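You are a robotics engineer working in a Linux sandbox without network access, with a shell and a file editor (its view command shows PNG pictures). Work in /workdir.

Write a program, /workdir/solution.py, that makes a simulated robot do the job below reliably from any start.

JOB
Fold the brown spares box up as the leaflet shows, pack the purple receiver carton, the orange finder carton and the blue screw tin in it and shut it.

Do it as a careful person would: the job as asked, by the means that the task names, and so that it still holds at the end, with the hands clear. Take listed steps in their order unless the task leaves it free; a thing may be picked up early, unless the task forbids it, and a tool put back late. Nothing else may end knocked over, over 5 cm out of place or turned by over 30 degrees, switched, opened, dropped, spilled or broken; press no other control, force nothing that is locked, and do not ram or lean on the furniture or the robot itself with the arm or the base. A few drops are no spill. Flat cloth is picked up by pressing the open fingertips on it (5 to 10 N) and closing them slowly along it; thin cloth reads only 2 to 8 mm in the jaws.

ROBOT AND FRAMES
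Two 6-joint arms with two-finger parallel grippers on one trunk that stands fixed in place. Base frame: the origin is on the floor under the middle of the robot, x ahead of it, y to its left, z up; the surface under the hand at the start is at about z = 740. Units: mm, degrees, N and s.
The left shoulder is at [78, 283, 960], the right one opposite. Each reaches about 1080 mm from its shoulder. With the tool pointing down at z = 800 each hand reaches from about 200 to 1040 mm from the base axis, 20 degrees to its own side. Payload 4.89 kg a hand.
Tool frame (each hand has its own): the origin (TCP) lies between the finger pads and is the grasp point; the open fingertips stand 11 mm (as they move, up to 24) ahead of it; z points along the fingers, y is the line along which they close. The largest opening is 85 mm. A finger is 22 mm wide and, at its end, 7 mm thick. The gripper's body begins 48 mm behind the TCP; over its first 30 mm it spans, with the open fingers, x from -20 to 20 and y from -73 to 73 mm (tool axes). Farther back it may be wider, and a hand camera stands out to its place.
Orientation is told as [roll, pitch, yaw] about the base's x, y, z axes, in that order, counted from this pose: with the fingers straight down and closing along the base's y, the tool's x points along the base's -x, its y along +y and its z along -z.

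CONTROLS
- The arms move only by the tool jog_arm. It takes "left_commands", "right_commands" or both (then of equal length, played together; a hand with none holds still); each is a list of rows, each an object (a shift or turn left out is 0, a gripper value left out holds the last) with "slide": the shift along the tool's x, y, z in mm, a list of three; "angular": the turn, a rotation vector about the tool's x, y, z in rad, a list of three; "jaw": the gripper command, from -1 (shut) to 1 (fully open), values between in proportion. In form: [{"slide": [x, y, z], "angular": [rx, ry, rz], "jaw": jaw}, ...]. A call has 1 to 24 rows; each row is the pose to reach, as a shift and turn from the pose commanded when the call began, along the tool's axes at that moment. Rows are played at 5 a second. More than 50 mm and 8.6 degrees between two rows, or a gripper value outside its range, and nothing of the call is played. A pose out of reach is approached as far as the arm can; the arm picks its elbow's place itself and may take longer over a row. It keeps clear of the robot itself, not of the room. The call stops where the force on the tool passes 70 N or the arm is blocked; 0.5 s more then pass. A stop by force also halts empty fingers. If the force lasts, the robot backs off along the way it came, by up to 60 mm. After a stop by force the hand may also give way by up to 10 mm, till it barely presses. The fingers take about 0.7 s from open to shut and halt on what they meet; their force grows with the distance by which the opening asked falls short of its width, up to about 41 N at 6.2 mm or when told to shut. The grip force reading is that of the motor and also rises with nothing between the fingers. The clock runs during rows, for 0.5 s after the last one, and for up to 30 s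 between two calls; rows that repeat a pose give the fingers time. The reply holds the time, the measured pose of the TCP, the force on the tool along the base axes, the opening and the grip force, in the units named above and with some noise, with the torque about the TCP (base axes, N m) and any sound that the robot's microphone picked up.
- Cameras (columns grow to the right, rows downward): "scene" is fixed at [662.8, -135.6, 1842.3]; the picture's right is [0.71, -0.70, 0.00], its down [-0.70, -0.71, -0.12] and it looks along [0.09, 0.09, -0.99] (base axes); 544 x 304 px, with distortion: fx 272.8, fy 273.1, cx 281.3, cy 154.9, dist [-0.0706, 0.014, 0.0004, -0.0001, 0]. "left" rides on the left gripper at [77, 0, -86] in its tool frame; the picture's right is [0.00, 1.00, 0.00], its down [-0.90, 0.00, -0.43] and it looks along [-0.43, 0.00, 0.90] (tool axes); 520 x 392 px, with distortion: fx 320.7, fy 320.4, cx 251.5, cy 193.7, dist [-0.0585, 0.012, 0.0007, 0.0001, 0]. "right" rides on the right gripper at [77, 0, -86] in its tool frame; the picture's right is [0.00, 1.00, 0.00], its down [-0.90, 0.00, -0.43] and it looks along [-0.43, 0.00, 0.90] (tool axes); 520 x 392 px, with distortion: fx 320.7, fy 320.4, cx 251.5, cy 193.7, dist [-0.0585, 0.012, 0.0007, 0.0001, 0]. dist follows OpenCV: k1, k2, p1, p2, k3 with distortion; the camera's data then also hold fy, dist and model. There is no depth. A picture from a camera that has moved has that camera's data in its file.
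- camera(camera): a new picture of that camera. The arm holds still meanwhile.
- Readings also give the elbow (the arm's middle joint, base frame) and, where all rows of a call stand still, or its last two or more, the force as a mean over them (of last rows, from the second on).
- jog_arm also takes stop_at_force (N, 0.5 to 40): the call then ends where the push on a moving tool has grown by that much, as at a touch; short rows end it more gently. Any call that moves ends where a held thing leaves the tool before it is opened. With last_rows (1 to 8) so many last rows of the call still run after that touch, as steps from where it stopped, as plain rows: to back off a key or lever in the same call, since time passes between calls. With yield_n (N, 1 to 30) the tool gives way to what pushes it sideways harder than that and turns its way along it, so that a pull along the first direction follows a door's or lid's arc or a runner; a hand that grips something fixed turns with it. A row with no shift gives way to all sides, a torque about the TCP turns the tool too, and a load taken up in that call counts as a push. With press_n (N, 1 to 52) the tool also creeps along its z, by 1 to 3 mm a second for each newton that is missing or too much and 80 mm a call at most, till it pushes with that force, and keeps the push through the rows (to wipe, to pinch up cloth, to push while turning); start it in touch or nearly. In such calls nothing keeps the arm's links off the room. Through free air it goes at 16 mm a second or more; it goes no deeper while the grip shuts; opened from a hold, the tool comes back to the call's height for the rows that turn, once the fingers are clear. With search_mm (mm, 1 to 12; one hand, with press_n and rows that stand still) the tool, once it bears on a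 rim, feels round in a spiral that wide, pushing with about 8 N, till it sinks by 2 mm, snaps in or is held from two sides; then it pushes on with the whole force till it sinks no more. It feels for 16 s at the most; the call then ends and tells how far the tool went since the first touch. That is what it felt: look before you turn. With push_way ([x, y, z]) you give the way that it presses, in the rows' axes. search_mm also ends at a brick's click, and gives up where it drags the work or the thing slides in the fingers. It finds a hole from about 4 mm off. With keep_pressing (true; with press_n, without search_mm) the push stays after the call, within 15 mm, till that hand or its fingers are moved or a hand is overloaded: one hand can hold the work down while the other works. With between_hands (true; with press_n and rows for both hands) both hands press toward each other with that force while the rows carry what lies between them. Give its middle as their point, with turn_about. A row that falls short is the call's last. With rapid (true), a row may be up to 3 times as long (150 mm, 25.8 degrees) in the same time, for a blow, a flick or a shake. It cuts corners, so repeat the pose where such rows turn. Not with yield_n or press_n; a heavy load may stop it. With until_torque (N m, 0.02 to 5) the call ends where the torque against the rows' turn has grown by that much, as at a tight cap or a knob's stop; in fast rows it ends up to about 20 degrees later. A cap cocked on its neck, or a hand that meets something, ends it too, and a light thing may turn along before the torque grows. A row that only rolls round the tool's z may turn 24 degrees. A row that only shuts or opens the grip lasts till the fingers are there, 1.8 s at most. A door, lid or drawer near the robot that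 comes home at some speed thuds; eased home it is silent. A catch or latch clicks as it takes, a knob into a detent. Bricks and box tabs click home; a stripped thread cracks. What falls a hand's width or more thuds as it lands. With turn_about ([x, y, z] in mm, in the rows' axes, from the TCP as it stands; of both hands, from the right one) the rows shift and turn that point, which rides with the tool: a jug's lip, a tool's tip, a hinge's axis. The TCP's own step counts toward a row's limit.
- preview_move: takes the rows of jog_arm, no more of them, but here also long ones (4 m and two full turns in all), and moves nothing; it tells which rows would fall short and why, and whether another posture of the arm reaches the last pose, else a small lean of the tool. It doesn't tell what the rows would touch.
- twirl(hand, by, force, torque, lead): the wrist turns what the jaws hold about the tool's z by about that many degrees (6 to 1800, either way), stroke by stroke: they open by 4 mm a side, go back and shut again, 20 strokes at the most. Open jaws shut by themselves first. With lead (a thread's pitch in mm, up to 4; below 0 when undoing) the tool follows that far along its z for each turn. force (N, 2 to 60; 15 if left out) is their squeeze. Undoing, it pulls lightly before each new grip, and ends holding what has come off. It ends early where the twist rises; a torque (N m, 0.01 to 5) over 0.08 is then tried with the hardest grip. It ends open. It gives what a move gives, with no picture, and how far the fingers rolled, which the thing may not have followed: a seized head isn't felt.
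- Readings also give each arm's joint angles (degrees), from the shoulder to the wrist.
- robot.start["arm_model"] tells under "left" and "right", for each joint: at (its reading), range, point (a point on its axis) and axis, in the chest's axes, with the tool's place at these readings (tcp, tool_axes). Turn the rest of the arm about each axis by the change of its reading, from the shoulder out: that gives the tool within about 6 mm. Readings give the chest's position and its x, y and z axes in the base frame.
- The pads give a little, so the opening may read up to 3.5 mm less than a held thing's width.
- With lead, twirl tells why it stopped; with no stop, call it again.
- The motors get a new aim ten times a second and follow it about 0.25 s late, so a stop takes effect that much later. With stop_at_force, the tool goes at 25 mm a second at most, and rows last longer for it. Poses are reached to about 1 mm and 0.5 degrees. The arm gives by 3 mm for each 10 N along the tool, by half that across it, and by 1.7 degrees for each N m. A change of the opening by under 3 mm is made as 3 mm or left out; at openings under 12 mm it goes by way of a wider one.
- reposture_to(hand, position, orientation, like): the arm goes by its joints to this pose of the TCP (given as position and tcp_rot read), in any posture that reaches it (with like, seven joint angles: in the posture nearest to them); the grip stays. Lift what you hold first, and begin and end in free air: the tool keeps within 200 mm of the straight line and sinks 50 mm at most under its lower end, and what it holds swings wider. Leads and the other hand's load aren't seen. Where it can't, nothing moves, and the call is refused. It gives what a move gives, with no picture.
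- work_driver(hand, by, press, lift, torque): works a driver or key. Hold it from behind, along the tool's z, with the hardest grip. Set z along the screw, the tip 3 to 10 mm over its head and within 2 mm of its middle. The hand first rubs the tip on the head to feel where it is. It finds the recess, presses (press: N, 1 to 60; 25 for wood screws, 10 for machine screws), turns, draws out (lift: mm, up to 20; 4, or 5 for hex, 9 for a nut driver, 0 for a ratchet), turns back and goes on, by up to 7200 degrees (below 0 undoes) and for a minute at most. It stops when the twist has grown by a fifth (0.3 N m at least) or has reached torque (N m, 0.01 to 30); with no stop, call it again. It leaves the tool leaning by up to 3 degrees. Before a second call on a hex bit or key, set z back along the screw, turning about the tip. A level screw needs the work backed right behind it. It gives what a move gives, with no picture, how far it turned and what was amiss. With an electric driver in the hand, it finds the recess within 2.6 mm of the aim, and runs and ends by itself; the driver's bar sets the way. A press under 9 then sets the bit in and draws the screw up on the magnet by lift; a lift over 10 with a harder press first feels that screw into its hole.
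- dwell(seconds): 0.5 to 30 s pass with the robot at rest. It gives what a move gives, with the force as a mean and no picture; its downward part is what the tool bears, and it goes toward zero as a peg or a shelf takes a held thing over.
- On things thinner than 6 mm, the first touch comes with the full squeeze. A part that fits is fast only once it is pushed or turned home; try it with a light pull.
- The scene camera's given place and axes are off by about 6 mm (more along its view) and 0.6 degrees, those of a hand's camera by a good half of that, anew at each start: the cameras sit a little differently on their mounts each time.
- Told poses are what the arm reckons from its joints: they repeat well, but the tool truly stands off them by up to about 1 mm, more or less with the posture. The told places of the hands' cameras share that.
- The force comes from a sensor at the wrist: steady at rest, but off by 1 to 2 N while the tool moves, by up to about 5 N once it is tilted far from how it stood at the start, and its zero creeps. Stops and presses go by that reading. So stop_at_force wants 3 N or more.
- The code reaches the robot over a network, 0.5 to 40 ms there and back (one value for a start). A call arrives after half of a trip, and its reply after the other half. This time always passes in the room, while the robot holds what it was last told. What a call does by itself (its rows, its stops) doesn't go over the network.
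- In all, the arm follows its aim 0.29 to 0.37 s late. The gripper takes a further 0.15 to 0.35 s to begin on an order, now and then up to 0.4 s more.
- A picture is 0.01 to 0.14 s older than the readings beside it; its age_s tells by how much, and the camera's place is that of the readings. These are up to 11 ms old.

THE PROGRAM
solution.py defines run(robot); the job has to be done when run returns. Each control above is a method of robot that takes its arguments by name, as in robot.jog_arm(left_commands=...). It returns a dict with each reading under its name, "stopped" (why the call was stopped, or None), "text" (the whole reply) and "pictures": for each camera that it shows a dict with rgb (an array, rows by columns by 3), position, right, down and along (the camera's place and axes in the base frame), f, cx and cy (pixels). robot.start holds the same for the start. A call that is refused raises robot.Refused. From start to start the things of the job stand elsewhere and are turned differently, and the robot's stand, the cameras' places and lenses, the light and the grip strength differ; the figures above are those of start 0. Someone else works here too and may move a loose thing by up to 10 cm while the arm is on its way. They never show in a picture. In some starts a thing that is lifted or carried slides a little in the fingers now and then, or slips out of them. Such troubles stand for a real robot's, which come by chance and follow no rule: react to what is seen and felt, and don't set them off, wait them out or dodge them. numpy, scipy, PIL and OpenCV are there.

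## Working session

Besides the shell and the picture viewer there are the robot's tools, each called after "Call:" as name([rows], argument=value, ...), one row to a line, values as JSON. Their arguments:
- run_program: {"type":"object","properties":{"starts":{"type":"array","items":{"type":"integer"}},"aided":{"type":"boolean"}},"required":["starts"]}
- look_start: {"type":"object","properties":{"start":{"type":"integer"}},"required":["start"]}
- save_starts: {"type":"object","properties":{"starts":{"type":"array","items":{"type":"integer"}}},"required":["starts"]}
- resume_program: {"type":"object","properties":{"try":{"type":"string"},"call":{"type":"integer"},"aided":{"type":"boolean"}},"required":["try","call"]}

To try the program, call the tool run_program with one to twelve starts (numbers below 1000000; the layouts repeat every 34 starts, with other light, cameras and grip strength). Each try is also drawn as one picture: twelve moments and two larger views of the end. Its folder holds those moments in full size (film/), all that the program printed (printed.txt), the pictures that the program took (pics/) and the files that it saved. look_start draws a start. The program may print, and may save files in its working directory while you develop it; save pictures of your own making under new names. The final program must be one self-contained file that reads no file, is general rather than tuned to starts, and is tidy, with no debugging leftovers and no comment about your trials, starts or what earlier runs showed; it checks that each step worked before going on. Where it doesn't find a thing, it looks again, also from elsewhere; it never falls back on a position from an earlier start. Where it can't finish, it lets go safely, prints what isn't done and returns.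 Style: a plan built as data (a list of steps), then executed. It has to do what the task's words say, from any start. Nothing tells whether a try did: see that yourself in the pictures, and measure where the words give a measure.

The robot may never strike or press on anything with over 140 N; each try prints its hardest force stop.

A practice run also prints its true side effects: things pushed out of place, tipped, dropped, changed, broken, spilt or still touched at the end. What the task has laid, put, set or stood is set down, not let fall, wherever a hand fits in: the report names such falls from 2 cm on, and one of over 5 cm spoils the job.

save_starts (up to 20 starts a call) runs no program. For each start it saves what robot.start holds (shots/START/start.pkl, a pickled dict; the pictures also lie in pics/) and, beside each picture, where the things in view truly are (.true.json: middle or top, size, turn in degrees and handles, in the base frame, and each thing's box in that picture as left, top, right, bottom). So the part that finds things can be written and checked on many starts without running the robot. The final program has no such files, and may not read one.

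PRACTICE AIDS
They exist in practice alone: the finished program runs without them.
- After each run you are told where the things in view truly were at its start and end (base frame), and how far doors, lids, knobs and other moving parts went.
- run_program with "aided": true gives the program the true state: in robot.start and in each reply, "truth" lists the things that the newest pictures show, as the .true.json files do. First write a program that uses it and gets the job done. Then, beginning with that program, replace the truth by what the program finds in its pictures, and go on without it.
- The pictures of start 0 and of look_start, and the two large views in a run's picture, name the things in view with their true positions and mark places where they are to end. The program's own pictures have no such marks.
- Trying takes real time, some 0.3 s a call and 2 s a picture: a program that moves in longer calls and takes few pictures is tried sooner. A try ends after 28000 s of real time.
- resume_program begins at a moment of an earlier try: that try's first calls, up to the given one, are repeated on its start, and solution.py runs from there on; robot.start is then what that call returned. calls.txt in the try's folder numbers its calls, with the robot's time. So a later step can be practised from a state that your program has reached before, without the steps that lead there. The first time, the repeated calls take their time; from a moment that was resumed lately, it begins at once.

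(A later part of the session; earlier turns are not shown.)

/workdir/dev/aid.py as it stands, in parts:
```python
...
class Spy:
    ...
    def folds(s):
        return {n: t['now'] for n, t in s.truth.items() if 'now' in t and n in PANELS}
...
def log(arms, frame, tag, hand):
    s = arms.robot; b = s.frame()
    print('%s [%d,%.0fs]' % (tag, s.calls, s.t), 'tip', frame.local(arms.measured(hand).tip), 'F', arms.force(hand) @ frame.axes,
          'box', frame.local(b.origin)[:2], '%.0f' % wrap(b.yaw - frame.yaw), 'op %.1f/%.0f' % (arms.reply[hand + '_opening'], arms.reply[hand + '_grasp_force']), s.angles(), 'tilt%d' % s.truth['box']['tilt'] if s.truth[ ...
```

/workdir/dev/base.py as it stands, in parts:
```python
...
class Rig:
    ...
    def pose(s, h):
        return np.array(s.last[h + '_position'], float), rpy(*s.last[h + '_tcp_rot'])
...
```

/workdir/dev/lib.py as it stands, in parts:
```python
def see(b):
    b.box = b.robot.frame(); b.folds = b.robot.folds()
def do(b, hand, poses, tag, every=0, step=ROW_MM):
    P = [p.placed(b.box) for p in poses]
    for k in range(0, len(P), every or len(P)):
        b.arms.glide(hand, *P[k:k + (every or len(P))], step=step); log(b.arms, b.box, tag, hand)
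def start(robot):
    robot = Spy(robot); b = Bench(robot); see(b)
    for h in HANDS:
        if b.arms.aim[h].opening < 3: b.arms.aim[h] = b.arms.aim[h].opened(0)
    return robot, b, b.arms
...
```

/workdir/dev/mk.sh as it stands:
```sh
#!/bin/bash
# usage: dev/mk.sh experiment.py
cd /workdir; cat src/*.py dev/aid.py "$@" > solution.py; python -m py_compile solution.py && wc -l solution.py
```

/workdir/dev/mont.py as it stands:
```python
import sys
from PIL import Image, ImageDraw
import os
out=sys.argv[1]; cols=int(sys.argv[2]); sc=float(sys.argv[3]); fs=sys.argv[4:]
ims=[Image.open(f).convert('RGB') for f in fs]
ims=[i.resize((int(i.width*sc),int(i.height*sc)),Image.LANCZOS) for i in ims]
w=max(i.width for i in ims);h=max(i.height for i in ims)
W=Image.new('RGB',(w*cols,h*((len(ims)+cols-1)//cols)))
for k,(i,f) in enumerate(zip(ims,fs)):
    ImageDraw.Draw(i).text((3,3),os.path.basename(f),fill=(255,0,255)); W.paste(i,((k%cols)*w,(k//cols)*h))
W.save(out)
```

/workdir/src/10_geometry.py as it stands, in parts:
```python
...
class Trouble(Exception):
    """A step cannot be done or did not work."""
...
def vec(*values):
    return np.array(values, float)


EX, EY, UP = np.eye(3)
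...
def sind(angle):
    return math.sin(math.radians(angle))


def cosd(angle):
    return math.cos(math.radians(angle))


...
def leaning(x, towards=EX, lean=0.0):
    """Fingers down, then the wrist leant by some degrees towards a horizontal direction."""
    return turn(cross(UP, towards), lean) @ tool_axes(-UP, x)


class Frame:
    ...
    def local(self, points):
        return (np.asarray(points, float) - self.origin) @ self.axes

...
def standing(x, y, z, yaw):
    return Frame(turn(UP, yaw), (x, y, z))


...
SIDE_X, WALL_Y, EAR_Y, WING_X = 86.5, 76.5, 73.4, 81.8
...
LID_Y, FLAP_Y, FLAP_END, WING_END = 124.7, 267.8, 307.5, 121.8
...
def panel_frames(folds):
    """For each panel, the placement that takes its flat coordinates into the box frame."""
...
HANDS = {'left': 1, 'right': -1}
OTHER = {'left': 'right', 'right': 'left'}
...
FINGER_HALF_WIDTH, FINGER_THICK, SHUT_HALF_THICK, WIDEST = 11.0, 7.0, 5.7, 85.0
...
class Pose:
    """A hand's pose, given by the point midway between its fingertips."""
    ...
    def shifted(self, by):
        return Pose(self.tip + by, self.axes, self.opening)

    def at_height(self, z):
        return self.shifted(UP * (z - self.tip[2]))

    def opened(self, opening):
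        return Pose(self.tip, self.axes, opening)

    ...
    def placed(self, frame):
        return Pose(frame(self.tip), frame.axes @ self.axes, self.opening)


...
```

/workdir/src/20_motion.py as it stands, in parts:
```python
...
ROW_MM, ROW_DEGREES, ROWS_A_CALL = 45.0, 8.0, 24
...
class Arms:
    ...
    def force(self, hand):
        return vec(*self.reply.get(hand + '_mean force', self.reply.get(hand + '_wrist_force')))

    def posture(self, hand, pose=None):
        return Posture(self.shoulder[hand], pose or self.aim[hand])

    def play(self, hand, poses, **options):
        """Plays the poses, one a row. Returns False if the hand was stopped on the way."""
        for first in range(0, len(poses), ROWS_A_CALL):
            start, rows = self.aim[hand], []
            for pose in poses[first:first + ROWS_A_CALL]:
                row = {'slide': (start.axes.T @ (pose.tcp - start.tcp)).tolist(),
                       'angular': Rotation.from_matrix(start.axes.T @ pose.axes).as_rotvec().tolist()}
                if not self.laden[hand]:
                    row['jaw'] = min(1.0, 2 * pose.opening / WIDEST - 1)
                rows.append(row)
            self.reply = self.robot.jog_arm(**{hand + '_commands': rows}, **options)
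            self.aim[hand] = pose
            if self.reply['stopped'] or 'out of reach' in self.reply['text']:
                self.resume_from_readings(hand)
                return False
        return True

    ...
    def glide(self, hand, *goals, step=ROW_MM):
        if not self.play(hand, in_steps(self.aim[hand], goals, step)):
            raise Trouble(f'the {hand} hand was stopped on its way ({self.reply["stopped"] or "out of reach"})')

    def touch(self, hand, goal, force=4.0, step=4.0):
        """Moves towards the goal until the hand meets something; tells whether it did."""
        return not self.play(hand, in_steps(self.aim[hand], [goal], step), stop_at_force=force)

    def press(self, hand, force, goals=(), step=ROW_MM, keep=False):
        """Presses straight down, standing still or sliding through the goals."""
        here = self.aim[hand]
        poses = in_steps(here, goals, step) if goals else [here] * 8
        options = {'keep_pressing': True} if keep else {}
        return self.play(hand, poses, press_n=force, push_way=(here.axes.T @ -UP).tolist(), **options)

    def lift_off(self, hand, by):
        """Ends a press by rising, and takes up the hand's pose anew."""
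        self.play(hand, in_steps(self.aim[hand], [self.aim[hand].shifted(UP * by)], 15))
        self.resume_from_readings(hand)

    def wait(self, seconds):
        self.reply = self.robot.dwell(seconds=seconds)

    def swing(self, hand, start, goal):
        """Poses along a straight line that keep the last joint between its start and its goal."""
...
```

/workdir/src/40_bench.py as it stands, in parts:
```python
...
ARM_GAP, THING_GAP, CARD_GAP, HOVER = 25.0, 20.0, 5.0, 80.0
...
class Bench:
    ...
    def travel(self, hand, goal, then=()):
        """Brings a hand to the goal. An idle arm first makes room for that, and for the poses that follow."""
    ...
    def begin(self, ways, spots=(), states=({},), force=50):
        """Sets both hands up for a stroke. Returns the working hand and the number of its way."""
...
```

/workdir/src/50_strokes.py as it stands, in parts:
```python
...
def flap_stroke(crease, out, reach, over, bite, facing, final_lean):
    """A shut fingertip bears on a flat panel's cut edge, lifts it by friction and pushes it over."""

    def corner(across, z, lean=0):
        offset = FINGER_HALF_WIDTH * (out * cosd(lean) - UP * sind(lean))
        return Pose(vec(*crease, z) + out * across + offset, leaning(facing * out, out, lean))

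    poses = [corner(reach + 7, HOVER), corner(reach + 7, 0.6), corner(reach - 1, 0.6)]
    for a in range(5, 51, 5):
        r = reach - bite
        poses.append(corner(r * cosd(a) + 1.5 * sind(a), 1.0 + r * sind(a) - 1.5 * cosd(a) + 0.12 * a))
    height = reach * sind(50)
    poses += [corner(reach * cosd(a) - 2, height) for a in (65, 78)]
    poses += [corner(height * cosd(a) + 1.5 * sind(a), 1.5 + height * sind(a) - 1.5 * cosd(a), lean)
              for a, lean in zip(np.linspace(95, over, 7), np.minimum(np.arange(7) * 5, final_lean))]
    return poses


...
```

```bash
cd /workdir; cat > dev/lib2.py <<'EOF'
def carry(b, s, to):
    ways = [[Pose(vec(s * SIDE_X, 0, z), leaning(f * EY), 36) for z in (HOVER, 22)] for f in (1, -1)]
    hand, k = b.begin(ways); see(b); w = ways[k]; a = b.arms
    a.glide(hand, w[1].placed(b.box)); a.play(hand, [w[1].opened(0).placed(b.box)] * 4)
    g = w[1].opened(0).placed(to)
    a.glide(hand, g, step=10)
    a.play(hand, [g.opened(30)] * 4); a.glide(hand, g.opened(30).at_height(740 + HOVER)); see(b)
def bite(b, hand, p, out, force):
    a = b.arms; P = p.placed(b.box); o = b.box.axes @ out
    a.glide(hand, P.shifted(UP * 5)); t = a.touch(hand, P.shifted(UP * -3), 3)
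    a.glide(hand, P)
    t = a.touch(hand, P.shifted(-o * 14), 4, 2)
    return b.box.local(a.aim[hand].tip) @ out - FINGER_HALF_WIDTH
def wing(b, name, over, wait):
    if name == 'flap': crease, out, reach, spots = (0, FLAP_Y), EY, FLAP_END - FLAP_Y, [(x, y) for x in (0, -25, 25) for y in (150, 180)]
    else:
        s = 1 if name.startswith('right') else -1
        crease, out, reach, spots = (s * WING_X, 205), s * EX, 40, [(-s * x, y) for x in (20, 45) for y in (205, 170, 235)]
    ways = [flap_stroke(crease, out, reach, over, 8, f, l) for l in (0, 8) for f in (1, -1)]
    hand, k = b.begin(ways, spots, [{name: 90}, {name: 140}, {name: 170}]); see(b)
    w = ways[k]; bite(b, hand, w[1], out, 0)
    do(b, hand, w[3:], 'lift')
    if wait: b.arms.wait(wait)
    do(b, hand, w[-2:14:-2] + [w[15].shifted(out * 30), w[15].shifted(out * 30).at_height(HOVER)], 'back'); see(b)
def corner(point, out, lean, facing=1):
    return Pose(point + 11 * (out * cosd(lean) - UP * sind(lean)), leaning(facing * out, out, lean))
def raising(s, lean, by, facing):
    grip = Pose(vec(s * WING_X, 205, 14), leaning(facing * EY, EY, lean), 30)
    return [grip.shifted(-grip.axes[:, 2] * 70), grip] + [grip.opened(0).placed(panel_frames({'back': a})['back']) for a in np.linspace(0, by, 14)]
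def on_lid(d, lid): return panel_frames({'back': 90, 'lid': lid})['lid'](vec(0, LID_Y + d, 0))
def on_flap(s, lid, flap): return panel_frames({'back': 90, 'lid': lid, 'flap': flap})['flap'](vec(0, FLAP_Y + s, 0))
def shutting(start, facing):
    poses = [corner(vec(0, WALL_Y + 193 * cosd(a) + 1.5, 193 * sind(a) - 30), EY, 0, facing) for a in np.linspace(start - 8, 90, 9)]
    poses += [corner(on_lid(113, a), EY, max(0, a - 20) * 0.4, facing) for a in range(5, 71, 5)]
    return [poses[0].shifted(UP * 60)] + poses
EOF
cat > dev/e9.py <<'EOF'
def run(robot):
    robot, b, a = start(robot); robot.only = ('lid', 'back', 'wing', 'flap')
    for h in HANDS: a.lift_off(h, 30); a.lift_off(h, 30)
    robot.camera(camera='scene'); see(b)
    carry(b, 1, standing(765, 38, 740, 178))
    wing(b, 'right wing', 165, 6); wing(b, 'flap', 112, 0)
    opts = [(s, lean, by, f) for by, lean in ((88, 40), (88, 30), (75, 25), (60, 10)) for s in (1, -1) for f in (1, -1)]
    ways = [raising(*o) for o in opts]
    hand, k = b.begin(ways, [(x, -73) for x in (0, -30, 30)], [{}, {'back': 90, 'lid': 10}], 20); see(b); print(opts[k], hand)
    w = ways[k]
    a.glide(hand, w[1].placed(b.box)); a.play(hand, [w[2].placed(b.box)] * 4)
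    do(b, hand, w[3:], 'lift')
    do(b, hand, w[-2:-7:-1], 'back'); p = w[-6].opened(30); a.play(hand, [p.placed(b.box)] * 4); do(b, hand, [p.shifted(-p.axes[:, 2] * 70)], 'off')
    robot.camera(camera='scene'); see(b); print('RESUME HERE', robot.calls)
    s = shutting(b.folds['back'], 1); print('spin', a.posture(hand, s[0].placed(b.box)).spin, a.posture(hand, s[-1].placed(b.box)).spin)
    b.travel(hand, s[0].placed(b.box))
    do(b, hand, s[1:19], 'over')
    h = OTHER[hand]; b.holding = None
    a.lift_off(h, 12); P = a.aim[h]; a.glide(h, P.shifted(b.box.axes @ vec(0, -10, 5)), P.shifted(b.box.axes @ vec(0, -60, 30)), step=10)
    do(b, hand, s[19:], 'down'); print('RESUME2', robot.calls)
    tuck(b, hand, h)
def tuck(b, hand, h):
    a = b.arms; robot = b.robot
    f = b.folds['flap']
    t = [corner(on_flap(22, l, p) + EY * push, -EY, lean) for l, p, lean, push in ((71, f, 30, 0), (70, 70, 25, 1), (70, 85, 20, 2), (70, 100, 15, 3), (72, 104, 12, 4), (75, 104, 10, 4), (78.5, 101, 10, 4))]
    print('spin', a.posture(h, t[0].placed(b.box)).spin)
    p = t[0].shifted(vec(0, -40, 45)).placed(b.box)
    a.glide(h, *a.swing(h, a.aim[h], p)); robot.camera(camera=h)
    do(b, h, t[:1], 'take', step=15)
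    stop = corner(vec(0, 78, 38), EY, 20)
    do(b, hand, [corner(on_lid(113, 70) + vec(0, 8, 20), EY, 20), stop.shifted(vec(0, 14, 50)), stop.shifted(vec(0, 14, 0))], 'behind')
    do(b, hand, [stop], 'stop', step=5)
    do(b, h, t[1:], 'tuck', every=1, step=5); robot.camera(camera=h)
    do(b, h, [t[-1].shifted(vec(0, -14, 2)), t[-1].shifted(vec(0, -20, 45))], 'free', step=8)
    a.wait(3); log(a, b.box, 'wait', h)
    do(b, h, [Pose(vec(0, -45, 100), t[-1].axes), Pose(vec(0, -45, 53), t[-1].axes)], 'flush', step=10)
    a.press(h, 10); log(a, b.box, 'press', h); a.wait(10)
    a.lift_off(h, 15); a.lift_off(h, 60); log(a, b.box, 'off', h)
    do(b, hand, [stop.shifted(vec(0, 20, 0)), stop.shifted(vec(0, 40, 100))], 'clear', step=10)
    a.wait(20); log(a, b.box, 'wait', hand); robot.camera(camera=h)
EOF
dev/mk.sh dev/lib.py dev/lib2.py dev/e9.py
```

```text
786 solution.py
```

Call:
resume_program(try="029_start19", call=146, aided=true)

```text
start 19: the program crashed; ended at 444 s after 52 calls; force stops 1, the hardest at 110 N; side effects: pz box roll is still touched; pz box flap is still touched; picture: runs/038_start19/film.png
truly, at the start (base frame, mm): brown spares box middle [778.0, 56.0, 741.0], turned 178.0 degrees; purple receiver carton middle [867.0, 408.0, 749.0], turned 27.0 degrees; brown spares box inside top [778.0, 54.0, 743.0], turned 178.0 degrees; orange finder carton middle [685.0, 304.0, 749.0], turned 140.0 degrees; blue screw tin middle [878.0, -311.0, 749.0], turned 46.0 degrees; brown spares box right lid wing middle [672.0, -140.0, 741.0], turned to 0.0 degrees (shut 90.0, open 0.0); brown spares box right back ear middle [665.0, -41.0, 741.0], turned to 0.0 degrees (shut 90.0, open 0.0); brown spares box lid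 middle [772.0, -140.0, 741.0], turned to 0.0 degrees (shut 90.0, open 0.0); brown spares box right side middle [668.0, 59.0, 741.0], turned to 0.0 degrees (shut 90.0, open 0.0); brown spares box back wall middle [775.0, -45.0, 741.0], turned to -0.0 degrees (shut 90.0, open 0.0); brown spares box lid flap middle [769.0, -231.0, 741.0], turned to 0.0 degrees (shut 90.0, open 0.0); brown spares box right front ear middle [671.0, 162.0, 741.0], turned to -0.0 degrees (shut 90.0, open 0.0); brown spares box inner wall middle [783.0, 211.0, 741.0], turned to 0.0 degrees (shut 90.0, open 0.0); brown spares box left lid wing middle [872.0, -147.0, 741.0], turned to 0.0 degrees (shut 90.0, open 0.0)
truly, at the end (base frame, mm): brown spares box middle [772.0, 36.0, 742.0], turned 178.0 degrees; purple receiver carton middle [867.0, 408.0, 749.0], turned 27.0 degrees; brown spares box inside top [772.0, 34.0, 743.0], turned 178.0 degrees; orange finder carton middle [685.0, 304.0, 749.0], turned 140.0 degrees; blue screw tin middle [878.0, -311.0, 749.0], turned 46.0 degrees; brown spares box lid flap middle [763.0, -251.0, 741.0], turned to 0.3 degrees (shut 90.0, open 0.0); brown spares box wall top middle [774.0, 109.0, 789.0], turned to 94.2 degrees (shut 90.0, open 0.0); brown spares box front wall middle [774.0, 113.0, 766.0], turned to 89.4 degrees (shut 90.0, open 0.0); brown spares box inner wall middle [774.0, 105.0, 765.0], turned to 84.9 degrees (shut 90.0, open 0.0); brown spares box lid middle [766.0, -160.0, 742.0], turned to -0.8 degrees (shut 90.0, open 0.0); brown spares box left side middle [858.0, 33.0, 766.0], turned to 90.2 degrees (shut 90.0, open 0.0); brown spares box left lid wing middle [844.0, -166.0, 760.0], turned to 100.9 degrees (shut 90.0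, open 0.0); brown spares box right lid wing middle [665.0, -160.0, 743.0], turned to 5.0 degrees (shut 90.0, open 0.0); brown spares box right side middle [685.0, 38.0, 766.0], turned to 90.3 degrees (shut 90.0, open 0.0); brown spares box left back ear middle [829.0, -42.0, 766.0], turned to 84.5 degrees (shut 90.0, open 0.0); brown spares box back wall middle [768.0, -65.0, 742.0], turned to 0.4 degrees (shut 90.0, open 0.0)
truly, parts that move: brown spares box right lid wing turns from 90 (shut) to 0 (open) degrees: 0 at the start, 0 to 5 on the way, 5 at the end; brown spares box right back ear turns from 90 (shut) to 0 (open) degrees: 0 at the start, 0 to 85.3 on the way, 85.3 at the end; brown spares box lid turns from 90 (shut) to 0 (open) degrees: 0 at the start, -0.8 to 0.1 on the way, -0.8 at the end; brown spares box right side turns from 90 (shut) to 0 (open) degrees: 0 at the start, 0 to 90.4 on the way, 90.3 at the end; brown spares box back wall turns from 90 (shut) to 0 (open) degrees: -0 at the start, -0.1 to 0.6 on the way, 0.4 at the end; brown spares box lid flap turns from 90 (shut) to 0 (open) degrees: 0 at the start, 0 to 107.1 on the way, 0.3 at the end; brown spares box right front ear turns from 90 (shut) to 0 (open) degrees: -0 at the start, -0 to -0 on the way, -0 at the end; brown spares box inner wall turns from 90 (shut) to 0 (open) degrees: 0 at the start, 0 to 101.8 on the way, 84.9 at the end
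lift [21,381s] tip [ 63.2 204.9   9.6] F [ 0.9 -0.3  0.2] box [-4.   0.9] 0 op 0.0/19 lw=101 rw=5 
back [23,390s] tip [121.6 205.9  80.1] F [ 0.6 -1.1 -0.9] box [-4.   0.9] 0 op 0.0/19 lw=101 rw=5 
lift [35,414s] tip [ -0.7 267.2  39.3] F [ 4.1 -1.6 17.9] box [-1. -0.] 0 op 0.0/14 flap=107 lw=101 rw=5 
back [36,416s] tip [  0.  307.5  80.3] F [ 0.1  0.2 -0.3] box [-1. -0.] 0 op 0.0/18 flap=54 lw=101 rw=5 
(1, 10, 60, 1) right
lift [46,436s] tip [ 81.4 130.9 120. ] F [-0.8 -1.  -1.8] box [0. 0.] 0 op 0.0/20 flap=54 lw=101 rw=5 
back [47,438s] tip [ 81.2 172.4  89.1] F [-0.6 -0.6 -0.9] box [0. 0.] 0 op 0.0/20 flap=54 lw=101 rw=5 
off [49,441s] tip [ 81.4 141.2 151.4] F [-0.4 -0.7 -1.2] box [0. 0.] 0 op 30.0/0 flap=54 lw=101 rw=5 
RESUME HERE 50
spin 84.5194358699668 67.81767790669244
   ! ['stops so far: 1, the hardest at 110 N', 'stopped in row 3 (right hand): the force on the tool passed its limit at 110 N (the readings are from after the stop); the command']
Traceback (most recent call last):
  File "solution.py", line 763, in run
    do(b, hand, s[1:19], 'over')
    ~~^^^^^^^^^^^^^^^^^^^^^^^^^^
  File "solution.py", line 678, in do
    b.arms.glide(hand, *P[k:k + (every or len(P))], step=step); log(b.arms, b.box, tag, hand)
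    ~~~~~~~~~~~~^^^^^^^^^^^^^^^^^^^^^^^^^^^^^^^^^^^^^^^^^^^^^^
  File "solution.py", line 336, in glide
    raise Trouble(f'the {hand} hand was stopped on its way ({self.reply["stopped"] or "out of reach"})')
<run_path>.Trouble: the right hand was stopped on its way (stopped in row 3 (right hand): the force on the tool passed its limit at 110 N (the readings are from after the stop); the commanded pose is now the measured one)
```

```bash
cd /workdir; head -14 runs/038_start19/printed.txt | cut -c1-150
```

```text
lift [21,381s] tip [ 63.2 204.9   9.6] F [ 0.9 -0.3  0.2] box [-4.   0.9] 0 op 0.0/19 lw=101 rw=5 
back [23,390s] tip [121.6 205.9  80.1] F [ 0.6 -1.1 -0.9] box [-4.   0.9] 0 op 0.0/19 lw=101 rw=5 
lift [35,414s] tip [ -0.7 267.2  39.3] F [ 4.1 -1.6 17.9] box [-1. -0.] 0 op 0.0/14 flap=107 lw=101 rw=5 
back [36,416s] tip [  0.  307.5  80.3] F [ 0.1  0.2 -0.3] box [-1. -0.] 0 op 0.0/18 flap=54 lw=101 rw=5 
(1, 10, 60, 1) right
lift [46,436s] tip [ 81.4 130.9 120. ] F [-0.8 -1.  -1.8] box [0. 0.] 0 op 0.0/20 flap=54 lw=101 rw=5 
back [47,438s] tip [ 81.2 172.4  89.1] F [-0.6 -0.6 -0.9] box [0. 0.] 0 op 0.0/20 flap=54 lw=101 rw=5 
off [49,441s] tip [ 81.4 141.2 151.4] F [-0.4 -0.7 -1.2] box [0. 0.] 0 op 30.0/0 flap=54 lw=101 rw=5 
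RESUME HERE 50
spin 84.5194358699668 67.81767790669244
   ! ['stops so far: 1, the hardest at 110 N', 'stopped in row 3 (right hand): the force on the tool passed its limit at 110 N (the readings are from 
Traceback (most recent call last):
```

```bash
cd /workdir; python - <<'EOF'
p='dev/lib2.py'; s=open(p).read()
s=s.replace("""    t = a.touch(hand, P.shifted(-o * 14), 4, 2)
""","""    t = a.touch(hand, P.shifted(-o * 14), 4, 2)
    for _ in range(6):
        f = a.force(hand) @ o
        if f > 0.8 * force: break
        a.play(hand, [a.aim[hand].shifted(-o * min(2.5, (force - f) / 3))] * 2)
    log(a, b.box, 'bite', hand)
""")
s=s.replace("""    w = ways[k]; bite(b, hand, w[1], out, 0)
    do(b, hand, w[3:], 'lift')
""","""    w = ways[k]; e = bite(b, hand, w[1], out, 12); depth = reach + vec(*crease, 0) @ out - e; print('depth', depth)
    w = flap_stroke(crease, out, reach, over, depth, (1, -1)[k % 2], (0, 8)[k // 2])
    do(b, hand, w[3:7], 'lift'); do(b, hand, w[7:], 'lift')
""")
s=s.replace("'back'); see(b)\ndef corner","'back'); see(b); assert b.folds[name] > 40\ndef corner")
open(p,'w').write(s)
p='src/50_strokes.py'; s=open(p).read()
s=s.replace("        r = reach - bite\n","        r = reach - bite - 0.08 * a\n")
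open(p,'w').write(s)
p='src/20_motion.py'; s=open(p).read()
s=s.replace("""        for first in range(0, len(poses), ROWS_A_CALL):
""","""        if min(pose.tip[2] for pose in poses) < 732:
            raise Trouble('too low')
        for first in range(0, len(poses), ROWS_A_CALL):
""")
open(p,'w').write(s)
EOF
dev/mk.sh dev/lib.py dev/lib2.py dev/e9.py
```

```text
794 solution.py
```

Call:
resume_program(try="029_start19", call=146, aided=true)

```text
start 19: the program crashed; ended at 447 s after 58 calls; force stops 0; side effects: pz box roll is still touched; pz box flap is still touched; picture: runs/039_start19/film.png
truly, at the start (base frame, mm): brown spares box middle [778.0, 56.0, 741.0], turned 178.0 degrees; purple receiver carton middle [867.0, 408.0, 749.0], turned 27.0 degrees; brown spares box inside top [778.0, 54.0, 743.0], turned 178.0 degrees; orange finder carton middle [685.0, 304.0, 749.0], turned 140.0 degrees; blue screw tin middle [878.0, -311.0, 749.0], turned 46.0 degrees; brown spares box right lid wing middle [672.0, -140.0, 741.0], turned to 0.0 degrees (shut 90.0, open 0.0); brown spares box right back ear middle [665.0, -41.0, 741.0], turned to 0.0 degrees (shut 90.0, open 0.0); brown spares box lid middle [772.0, -140.0, 741.0], turned to 0.0 degrees (shut 90.0, open 0.0); brown spares box right side middle [668.0, 59.0, 741.0], turned to 0.0 degrees (shut 90.0, open 0.0); brown spares box back wall middle [775.0, -45.0, 741.0], turned to -0.0 degrees (shut 90.0, open 0.0); brown spares box lid flap middle [769.0, -231.0, 741.0], turned to 0.0 degrees (shut 90.0, open 0.0); brown spares box right front ear middle [671.0, 162.0, 741.0], turned to -0.0 degrees (shut 90.0, open 0.0); brown spares box inner wall middle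 [783.0, 211.0, 741.0], turned to 0.0 degrees (shut 90.0, open 0.0); brown spares box left lid wing middle [872.0, -147.0, 741.0], turned to 0.0 degrees (shut 90.0, open 0.0)
truly, at the end (base frame, mm): brown spares box middle [768.0, 38.0, 741.0], turned 177.0 degrees; purple receiver carton middle [867.0, 408.0, 749.0], turned 27.0 degrees; brown spares box inside top [768.0, 36.0, 743.0], turned 177.0 degrees; blue screw tin middle [878.0, -311.0, 749.0], turned 46.0 degrees; brown spares box wall top middle [772.0, 111.0, 789.0], turned to 94.8 degrees (shut 90.0, open 0.0); brown spares box lid flap middle [753.0, -242.0, 773.0], turned to 44.2 degrees (shut 90.0, open 0.0); brown spares box inner wall middle [772.0, 107.0, 765.0], turned to 84.3 degrees (shut 90.0, open 0.0); brown spares box lid middle [758.0, -158.0, 753.0], turned to -3.7 degrees (shut 90.0, open 0.0); brown spares box left lid wing middle [836.0, -164.0, 771.0], turned to 100.9 degrees (shut 90.0, open 0.0); brown spares box right lid wing middle [675.0, -155.0, 772.0], turned to 89.6 degrees (shut 90.0, open 0.0); brown spares box left side middle [855.0, 33.0, 766.0], turned to 89.9 degrees (shut 90.0, open 0.0); brown spares box right side middle [682.0, 42.0, 766.0], turned to 90.3 degrees (shut 90.0, open 0.0); brown spares box right back ear middle [705.0, -34.0, 765.0], turned to 85.4 degrees (shut 90.0, open 0.0); brown spares box left back ear middle [824.0, -41.0, 765.0], turned to 84.6 degrees (shut 90.0, open 0.0); brown spares box back wall middle [763.0, -63.0, 745.0], turned to 7.8 degrees (shut 90.0, open 0.0); leaflet middle [1124.0, -1.0, 873.0], turned -99.0 degrees
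truly, parts that move: brown spares box right lid wing turns from 90 (shut) to 0 (open) degrees: 0 at the start, 0 to 160.3 on the way, 89.6 at the end; brown spares box right back ear turns from 90 (shut) to 0 (open) degrees: 0 at the start, 0 to 87.4 on the way, 85.4 at the end; brown spares box lid turns from 90 (shut) to 0 (open) degrees: 0 at the start, -3.7 to 6 on the way, -3.7 at the end; brown spares box right side turns from 90 (shut) to 0 (open) degrees: 0 at the start, 0 to 90.4 on the way, 90.3 at the end; brown spares box back wall turns from 90 (shut) to 0 (open) degrees: -0 at the start, -0.1 to 53.2 on the way, 7.8 at the end; brown spares box lid flap turns from 90 (shut) to 0 (open) degrees: 0 at the start, 0 to 107.2 on the way, 44.2 at the end; brown spares box right front ear turns from 90 (shut) to 0 (open) degrees: -0 at the start, -0 to -0 on the way, -0 at the end; brown spares box inner wall turns from 90 (shut) to 0 (open) degrees: 0 at the start, 0 to 85.1 on the way, 84.3 at the end
bite [23,380s] tip [132.1 205.6   0.6] F [10.8 -2.5  3. ] box [-1. -0.] 0 op 0.0/14 lw=101 rw=1 
depth 4.894723909161755
lift [24,381s] tip [129.7 205.6  10.3] F [10.7 -2.  -3. ] box [-3.  -0.1] 0 op 0.0/14 lw=101 rw=15 
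lift [25,385s] tip [ 63.2 205.4  11.9] F [1.  0.  3.6] box [-4.  -0.1] 0 op 0.0/14 lw=101 rw=160 
back [27,393s] tip [121.8 205.9  80.1] F [ 0.1 -0.1 -0.7] box [-4.  -0.1] 0 op 0.0/19 lw=101 rw=94 
bite [40,415s] tip [ -0.5 317.6   0.5] F [ 1.7 10.1  1.5] box [0. 0.] 0 op 0.0/14 lw=101 rw=94 
depth 4.868521637745744
lift [41,417s] tip [ -0.8 315.6  12.8] F [-1.3 14.  -0.4] box [0. 0.] 0 op 0.0/14 flap=18 lw=101 rw=94 
lift [42,420s] tip [ -0.4 266.8  39.3] F [ 3.9 -1.7 17.6] box [0. 0.] 0 op 0.0/14 flap=107 lw=101 rw=94 
back [43,422s] tip [  0.8 307.6  79.8] F [ 0.4  0.6 -0.4] box [0. 0.] 0 op 0.0/17 flap=54 lw=101 rw=94 
(1, 10, 60, 1) right
lift [53,440s] tip [ 83.  131.6 121.1] F [-1.2  1.3 -1.9] box [0. 0.] 0 op 3.2/19 back=53 flap=54 lw=101 lid=6 rw=90 tilt1
back [54,442s] tip [ 82.2 171.7  89.4] F [-1.8 -0.7 -1.4] box [0. 0.] 0 op 3.2/19 back=34 flap=54 lw=101 lid=3 rw=90 
off [56,445s] tip [ 82.8 140.8 151.8] F [-0.6 -0.6 -1.5] box [0. 0.] 0 op 30.0/0 back=14 flap=54 lw=101 lid=-1 rw=90 
RESUME HERE 57
spin 83.46920423268855 66.64139024342089
Traceback (most recent call last):
  File "solution.py", line 771, in run
    do(b, hand, s[1:19], 'over')
    ~~^^^^^^^^^^^^^^^^^^^^^^^^^^
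  File "solution.py", line 680, in do
    b.arms.glide(hand, *P[k:k + (every or len(P))], step=step); log(b.arms, b.box, tag, hand)
    ~~~~~~~~~~~~^^^^^^^^^^^^^^^^^^^^^^^^^^^^^^^^^^^^^^^^^^^^^^
  File "solution.py", line 337, in glide
    if not self.play(hand, in_steps(self.aim[hand], goals, step)):
           ~~~~~~~~~^^^^^^^^^^^^^^^^^^^^^^^^^^^^^^^^^^^^^^^^^^^^^
  File "solution.py", line 316, in play
    raise Trouble('too low')
<run_path>.Trouble: too low
```

```bash
cd /workdir; head -18 runs/039_start19/printed.txt | cut -c1-130
```

```text
bite [23,380s] tip [132.1 205.6   0.6] F [10.8 -2.5  3. ] box [-1. -0.] 0 op 0.0/14 lw=101 rw=1 
depth 4.894723909161755
lift [24,381s] tip [129.7 205.6  10.3] F [10.7 -2.  -3. ] box [-3.  -0.1] 0 op 0.0/14 lw=101 rw=15 
lift [25,385s] tip [ 63.2 205.4  11.9] F [1.  0.  3.6] box [-4.  -0.1] 0 op 0.0/14 lw=101 rw=160 
back [27,393s] tip [121.8 205.9  80.1] F [ 0.1 -0.1 -0.7] box [-4.  -0.1] 0 op 0.0/19 lw=101 rw=94 
bite [40,415s] tip [ -0.5 317.6   0.5] F [ 1.7 10.1  1.5] box [0. 0.] 0 op 0.0/14 lw=101 rw=94 
depth 4.868521637745744
lift [41,417s] tip [ -0.8 315.6  12.8] F [-1.3 14.  -0.4] box [0. 0.] 0 op 0.0/14 flap=18 lw=101 rw=94 
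lift [42,420s] tip [ -0.4 266.8  39.3] F [ 3.9 -1.7 17.6] box [0. 0.] 0 op 0.0/14 flap=107 lw=101 rw=94 
back [43,422s] tip [  0.8 307.6  79.8] F [ 0.4  0.6 -0.4] box [0. 0.] 0 op 0.0/17 flap=54 lw=101 rw=94 
(1, 10, 60, 1) right
lift [53,440s] tip [ 83.  131.6 121.1] F [-1.2  1.3 -1.9] box [0. 0.] 0 op 3.2/19 back=53 flap=54 lw=101 lid=6 rw=90 tilt1
back [54,442s] tip [ 82.2 171.7  89.4] F [-1.8 -0.7 -1.4] box [0. 0.] 0 op 3.2/19 back=34 flap=54 lw=101 lid=3 rw=90 
off [56,445s] tip [ 82.8 140.8 151.8] F [-0.6 -0.6 -1.5] box [0. 0.] 0 op 30.0/0 back=14 flap=54 lw=101 lid=-1 rw=90 
RESUME HERE 57
spin 83.46920423268855 66.64139024342089
Traceback (most recent call last):
```

```bash
cd /workdir; python - <<'EOF'
p='dev/lib2.py'; s=open(p).read()
s=s.replace("""[corner(vec(0, WALL_Y + 193 * cosd(a) + 1.5, 193 * sind(a) - 30), EY, 0, facing) for a in np.linspace(start - 8, 90, 9)]""",
"""[corner(vec(0, WALL_Y + 225, 12), EY, 0, facing)] + [corner(vec(0, WALL_Y + 193 * cosd(a) + 1.5, 193 * sind(a) - 30), EY, 0, facing) for a in np.linspace(14, 90, 8)]""")
s=s.replace("[poses[0].shifted(UP * 60)]","[poses[0].shifted(UP * 110)]")
open(p,'w').write(s)
p='dev/e9.py'; s=open(p).read()
i=s.index("    for h in HANDS"); j=s.index("    s = shutting")
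s=s[:i]+"    hand = 'right'; robot.camera(camera='scene'); see(b); b.holding = 'left', a.aim['left'], None\n"+s[j:]
s=s.replace("do(b, hand, s[1:19], 'over')","do(b, hand, s[1:19], 'over', every=4); assert robot.folds()['lid'] > 30")
open('dev/e10.py','w').write(s)
EOF
dev/mk.sh dev/lib.py dev/lib2.py dev/e10.py; sed -n '202,204p' runs/039_start19/calls.txt
```

```text
783 solution.py
202 445.2 s jog_arm
203 445.2 s camera
204 447.1 s jog_arm
```

Call:
resume_program(try="039_start19", call=202, aided=true)

```text
start 19: the program ran to its end; ended at 521 s after 32 calls; force stops 0; side effects: none; picture: runs/040_start19/film.png
truly, at the start (base frame, mm): brown spares box middle [778.0, 56.0, 741.0], turned 178.0 degrees; purple receiver carton middle [867.0, 408.0, 749.0], turned 27.0 degrees; brown spares box inside top [778.0, 54.0, 743.0], turned 178.0 degrees; orange finder carton middle [685.0, 304.0, 749.0], turned 140.0 degrees; blue screw tin middle [878.0, -311.0, 749.0], turned 46.0 degrees; brown spares box right lid wing middle [672.0, -140.0, 741.0], turned to 0.0 degrees (shut 90.0, open 0.0); brown spares box right back ear middle [665.0, -41.0, 741.0], turned to 0.0 degrees (shut 90.0, open 0.0); brown spares box lid middle [772.0, -140.0, 741.0], turned to 0.0 degrees (shut 90.0, open 0.0); brown spares box right side middle [668.0, 59.0, 741.0], turned to 0.0 degrees (shut 90.0, open 0.0); brown spares box back wall middle [775.0, -45.0, 741.0], turned to -0.0 degrees (shut 90.0, open 0.0); brown spares box lid flap middle [769.0, -231.0, 741.0], turned to 0.0 degrees (shut 90.0, open 0.0); brown spares box right front ear middle [671.0, 162.0, 741.0], turned to -0.0 degrees (shut 90.0, open 0.0); brown spares box inner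 wall middle [783.0, 211.0, 741.0], turned to 0.0 degrees (shut 90.0, open 0.0); brown spares box left lid wing middle [872.0, -147.0, 741.0], turned to 0.0 degrees (shut 90.0, open 0.0)
truly, at the end (base frame, mm): brown spares box middle [769.0, 40.0, 742.0], turned 177.0 degrees; purple receiver carton middle [867.0, 408.0, 749.0], turned 27.0 degrees; brown spares box inside top [769.0, 39.0, 743.0], turned 177.0 degrees; orange finder carton middle [685.0, 304.0, 749.0], turned 140.0 degrees; blue screw tin middle [878.0, -311.0, 749.0], turned 46.0 degrees; brown spares box wall top middle [773.0, 114.0, 789.0], turned to 94.8 degrees (shut 90.0, open 0.0); brown spares box lid middle [768.0, 33.0, 786.0], turned to 95.1 degrees (shut 90.0, open 0.0); brown spares box inner wall middle [772.0, 110.0, 765.0], turned to 84.3 degrees (shut 90.0, open 0.0); brown spares box lid flap middle [772.0, 105.0, 763.0], turned to 84.6 degrees (shut 90.0, open 0.0); brown spares box front wall middle [773.0, 117.0, 766.0], turned to 89.5 degrees (shut 90.0, open 0.0); brown spares box back wall middle [764.0, -37.0, 766.0], turned to 87.6 degrees (shut 90.0, open 0.0); brown spares box left lid wing middle [847.0, 31.0, 768.0], turned to 100.0 degrees (shut 90.0, open 0.0); brown spares box right lid wing middle [686.0, 40.0, 768.0], turned to 89.6 degrees (shut 90.0, open 0.0); brown spares box right side middle [682.0, 45.0, 766.0], turned to 90.3 degrees (shut 90.0, open 0.0); brown spares box left side middle [855.0, 36.0, 766.0], turned to 89.9 degrees (shut 90.0, open 0.0); leaflet middle [1124.0, -1.0, 873.0], turned -99.0 degrees
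truly, parts that move: brown spares box right lid wing turns from 90 (shut) to 0 (open) degrees: 0 at the start, 0 to 160.3 on the way, 89.6 at the end; brown spares box right back ear turns from 90 (shut) to 0 (open) degrees: 0 at the start, 0 to 90 on the way, 90 at the end; brown spares box lid turns from 90 (shut) to 0 (open) degrees: 0 at the start, -1.3 to 95.1 on the way, 95.1 at the end; brown spares box right side turns from 90 (shut) to 0 (open) degrees: 0 at the start, 0 to 90.4 on the way, 90.3 at the end; brown spares box back wall turns from 90 (shut) to 0 (open) degrees: -0 at the start, -0.1 to 90.5 on the way, 87.6 at the end; brown spares box lid flap turns from 90 (shut) to 0 (open) degrees: 0 at the start, 0 to 107.2 on the way, 84.6 at the end; brown spares box right front ear turns from 90 (shut) to 0 (open) degrees: -0 at the start, -0 to -0 on the way, -0 at the end; brown spares box inner wall turns from 90 (shut) to 0 (open) degrees: 0 at the start, 0 to 84.3 on the way, 84.3 at the end
lap=54 lw=101 lid=10 rw=90 
over [5,453s] tip [ -0.5  60.3 159.2] F [-0.1  1.7  0.5] box [-1.  -0.1] 0 op 0.0/14 back=90 flap=54 lw=101 lid=14 rw=90 
over [6,454s] tip [ -1.   24.7 141.7] F [0.5 1.4 1. ] box [-1.  -0.1] 0 op 0.0/14 back=90 flap=54 lw=101 lid=34 rw=90 
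over [7,456s] tip [ -1.1   8.5 128.8] F [0.8 1.7 1.1] box [-1.  -0.1] 0 op 0.0/14 back=90 flap=54 lw=101 lid=44 rw=90 
down [10,461s] tip [ -1.  -19.2  85.9] F [0.  1.1 2.3] box [-0.7 -6. ] 0 op 0.0/14 back=90 flap=54 lw=101 lid=68 rw=90 
RESUME2 10
spin -90.87847655340241
take [13,464s] tip [  0.5 -86.9  79.5] F [ 0.3 -2.2  1.5] box [-0.1  1. ] 0 op 0.0/14 back=90 flap=54 lw=101 lid=70 rw=90 
behind [14,466s] tip [ -0.2 102.1  33.7] F [0.3 0.5 1.3] box [-0.1  2. ] 0 op 0.0/17 back=90 flap=55 lw=101 lid=70 rw=90 
stop [15,467s] tip [-0.1 89.3 34.5] F [0.3 2.1 1.2] box [-1.1  1.9] 0 op 0.0/14 back=90 flap=58 lw=101 lid=70 rw=90 
tuck [16,468s] tip [ -0.1 -82.6  78.5] F [-0.3 -2.7  1.6] box [-1.1  0.9] 0 op 0.0/14 back=89 flap=73 lw=101 lid=69 rw=90 
tuck [17,469s] tip [ -0.6 -77.4  76.6] F [ 0.1 -3.8  1. ] box [-1.  -0.1] 0 op 0.0/14 back=89 flap=87 lw=101 lid=70 rw=90 
tuck [18,470s] tip [  0.4 -72.   74.6] F [ 0.2 -3.5  0.6] box [0. 0.] 0 op 0.0/15 back=88 flap=100 lw=101 lid=71 rw=90 
tuck [19,471s] tip [  0.3 -69.9  70.6] F [ 0.3 -3.9  1.9] box [ 0.1 -1. ] 0 op 0.0/14 back=87 flap=106 lw=101 lid=73 rw=90 
tuck [20,472s] tip [  0.3 -71.5  62.9] F [ 0.5 -4.1  0.7] box [ 0.1 -1. ] 0 op 0.0/14 back=87 flap=105 lw=101 lid=77 rw=90 
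tuck [21,473s] tip [  0.4 -73.   53.6] F [ 1.  -3.1  1.7] box [ 0.1 -1. ] 0 op 0.0/14 back=87 flap=104 lw=101 lid=81 rw=90 
free [23,476s] tip [ -0.6 -92.1  99.4] F [-0.4 -0.5 -1.5] box [ 0.1 -2. ] 0 op 0.0/20 back=86 flap=92 lw=101 lid=81 rw=90 
wait [24,479s] tip [ -0.4 -92.   99.3] F [-0.5 -0.2 -1.3] box [ 0.1 -2. ] 0 op 0.0/19 back=86 flap=92 lw=101 lid=81 rw=90 
flush [25,482s] tip [  0.8 -44.6  52.6] F [-0.8 -0.3  0.6] box [ 0.1 -2. ] 0 op 0.0/14 back=87 flap=87 lw=100 lid=93 rw=90 
press [26,484s] tip [ -0.2 -44.7  46.8] F [ 1.9 -0.6  7.7] box [-0.9 -2. ] 0 op 0.0/14 back=88 flap=84 lw=100 lid=95 rw=90 
off [29,497s] tip [  0.1 -45.  117.4] F [ 0.6 -0.3 -0.3] box [-0.9 -2. ] 0 op 0.0/19 back=88 flap=85 lw=100 lid=95 rw=90 
clear [30,500s] tip [ -0.6 128.4 134.4] F [0.9 0.3 0.9] box [-0.9 -2. ] 0 op 0.0/17 back=88 flap=85 lw=100 lid=95 rw=90 
wait [31,520s] tip [ -0.5 128.3 134.2] F [0.6 0.3 0.8] box [-0.9 -2. ] 0 op 0.0/17 back=88 flap=85 lw=100 lid=95 rw=90
```

```bash
cd /workdir; head -12 runs/040_start19/printed.txt | cut -c1-130
```

```text
spin 86.01431642730758 66.60981971617949
over [3,449s] tip [ -0.3 246.3  83.4] F [0.3 2.9 1.2] box [0. 0.] 0 op 0.0/14 back=31 flap=65 lw=101 lid=5 rw=90 
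over [4,451s] tip [ -0.6 126.1 160.1] F [ 0.6  1.  -0.1] box [-1.  -0.1] 0 op 0.0/14 back=71 flap=54 lw=101 lid=10 rw=90 
over [5,453s] tip [ -0.5  60.3 159.2] F [-0.1  1.7  0.5] box [-1.  -0.1] 0 op 0.0/14 back=90 flap=54 lw=101 lid=14 rw=90 
over [6,454s] tip [ -1.   24.7 141.7] F [0.5 1.4 1. ] box [-1.  -0.1] 0 op 0.0/14 back=90 flap=54 lw=101 lid=34 rw=90 
over [7,456s] tip [ -1.1   8.5 128.8] F [0.8 1.7 1.1] box [-1.  -0.1] 0 op 0.0/14 back=90 flap=54 lw=101 lid=44 rw=90 
down [10,461s] tip [ -1.  -19.2  85.9] F [0.  1.1 2.3] box [-0.7 -6. ] 0 op 0.0/14 back=90 flap=54 lw=101 lid=68 rw=90 
RESUME2 10
spin -90.87847655340241
take [13,464s] tip [  0.5 -86.9  79.5] F [ 0.3 -2.2  1.5] box [-0.1  1. ] 0 op 0.0/14 back=90 flap=54 lw=101 lid=70 rw=90 
behind [14,466s] tip [ -0.2 102.1  33.7] F [0.3 0.5 1.3] box [-0.1  2. ] 0 op 0.0/17 back=90 flap=55 lw=101 lid=70 rw=90 
stop [15,467s] tip [-0.1 89.3 34.5] F [0.3 2.1 1.2] box [-1.1  1.9] 0 op 0.0/14 back=90 flap=58 lw=101 lid=70 rw=90 
```

```bash
cd /workdir; ls runs/0[1-4]*/pics/*_{left,right}.png | grep -v /000_ | tr '\n' ' ' | sed 's/runs\///g; s/_start19\/pics//g'; python dev/mont.py /tmp/m1.png 3 1.2 $(ls runs/040*/pics/*_{left,right}.png runs/037*/pics/*_{left,right}.png runs/028*/pics/*_{left,right}.png runs/02[3-7]*/pics/*_{left,right}.png 2>/dev/null| grep -v /000_ | head -9)
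```

```text
010/014_right.png 011/031_right.png 012/040_right.png 014/051_right.png 015/047_right.png 019/120_left.png 019/128_left.png 019/129_right.png 021/116_left.png 021/123_left.png 021/124_right.png 024/123_left.png 024/130_left.png 024/131_right.png 024/135_left.png 025/142_left.png 027/130_left.png 028/139_left.png 034/276_left.png 034/282_left.png 037/268_left.png 037/274_left.png 040/261_left.png 040/272_left.png 040/283_left.png 
```

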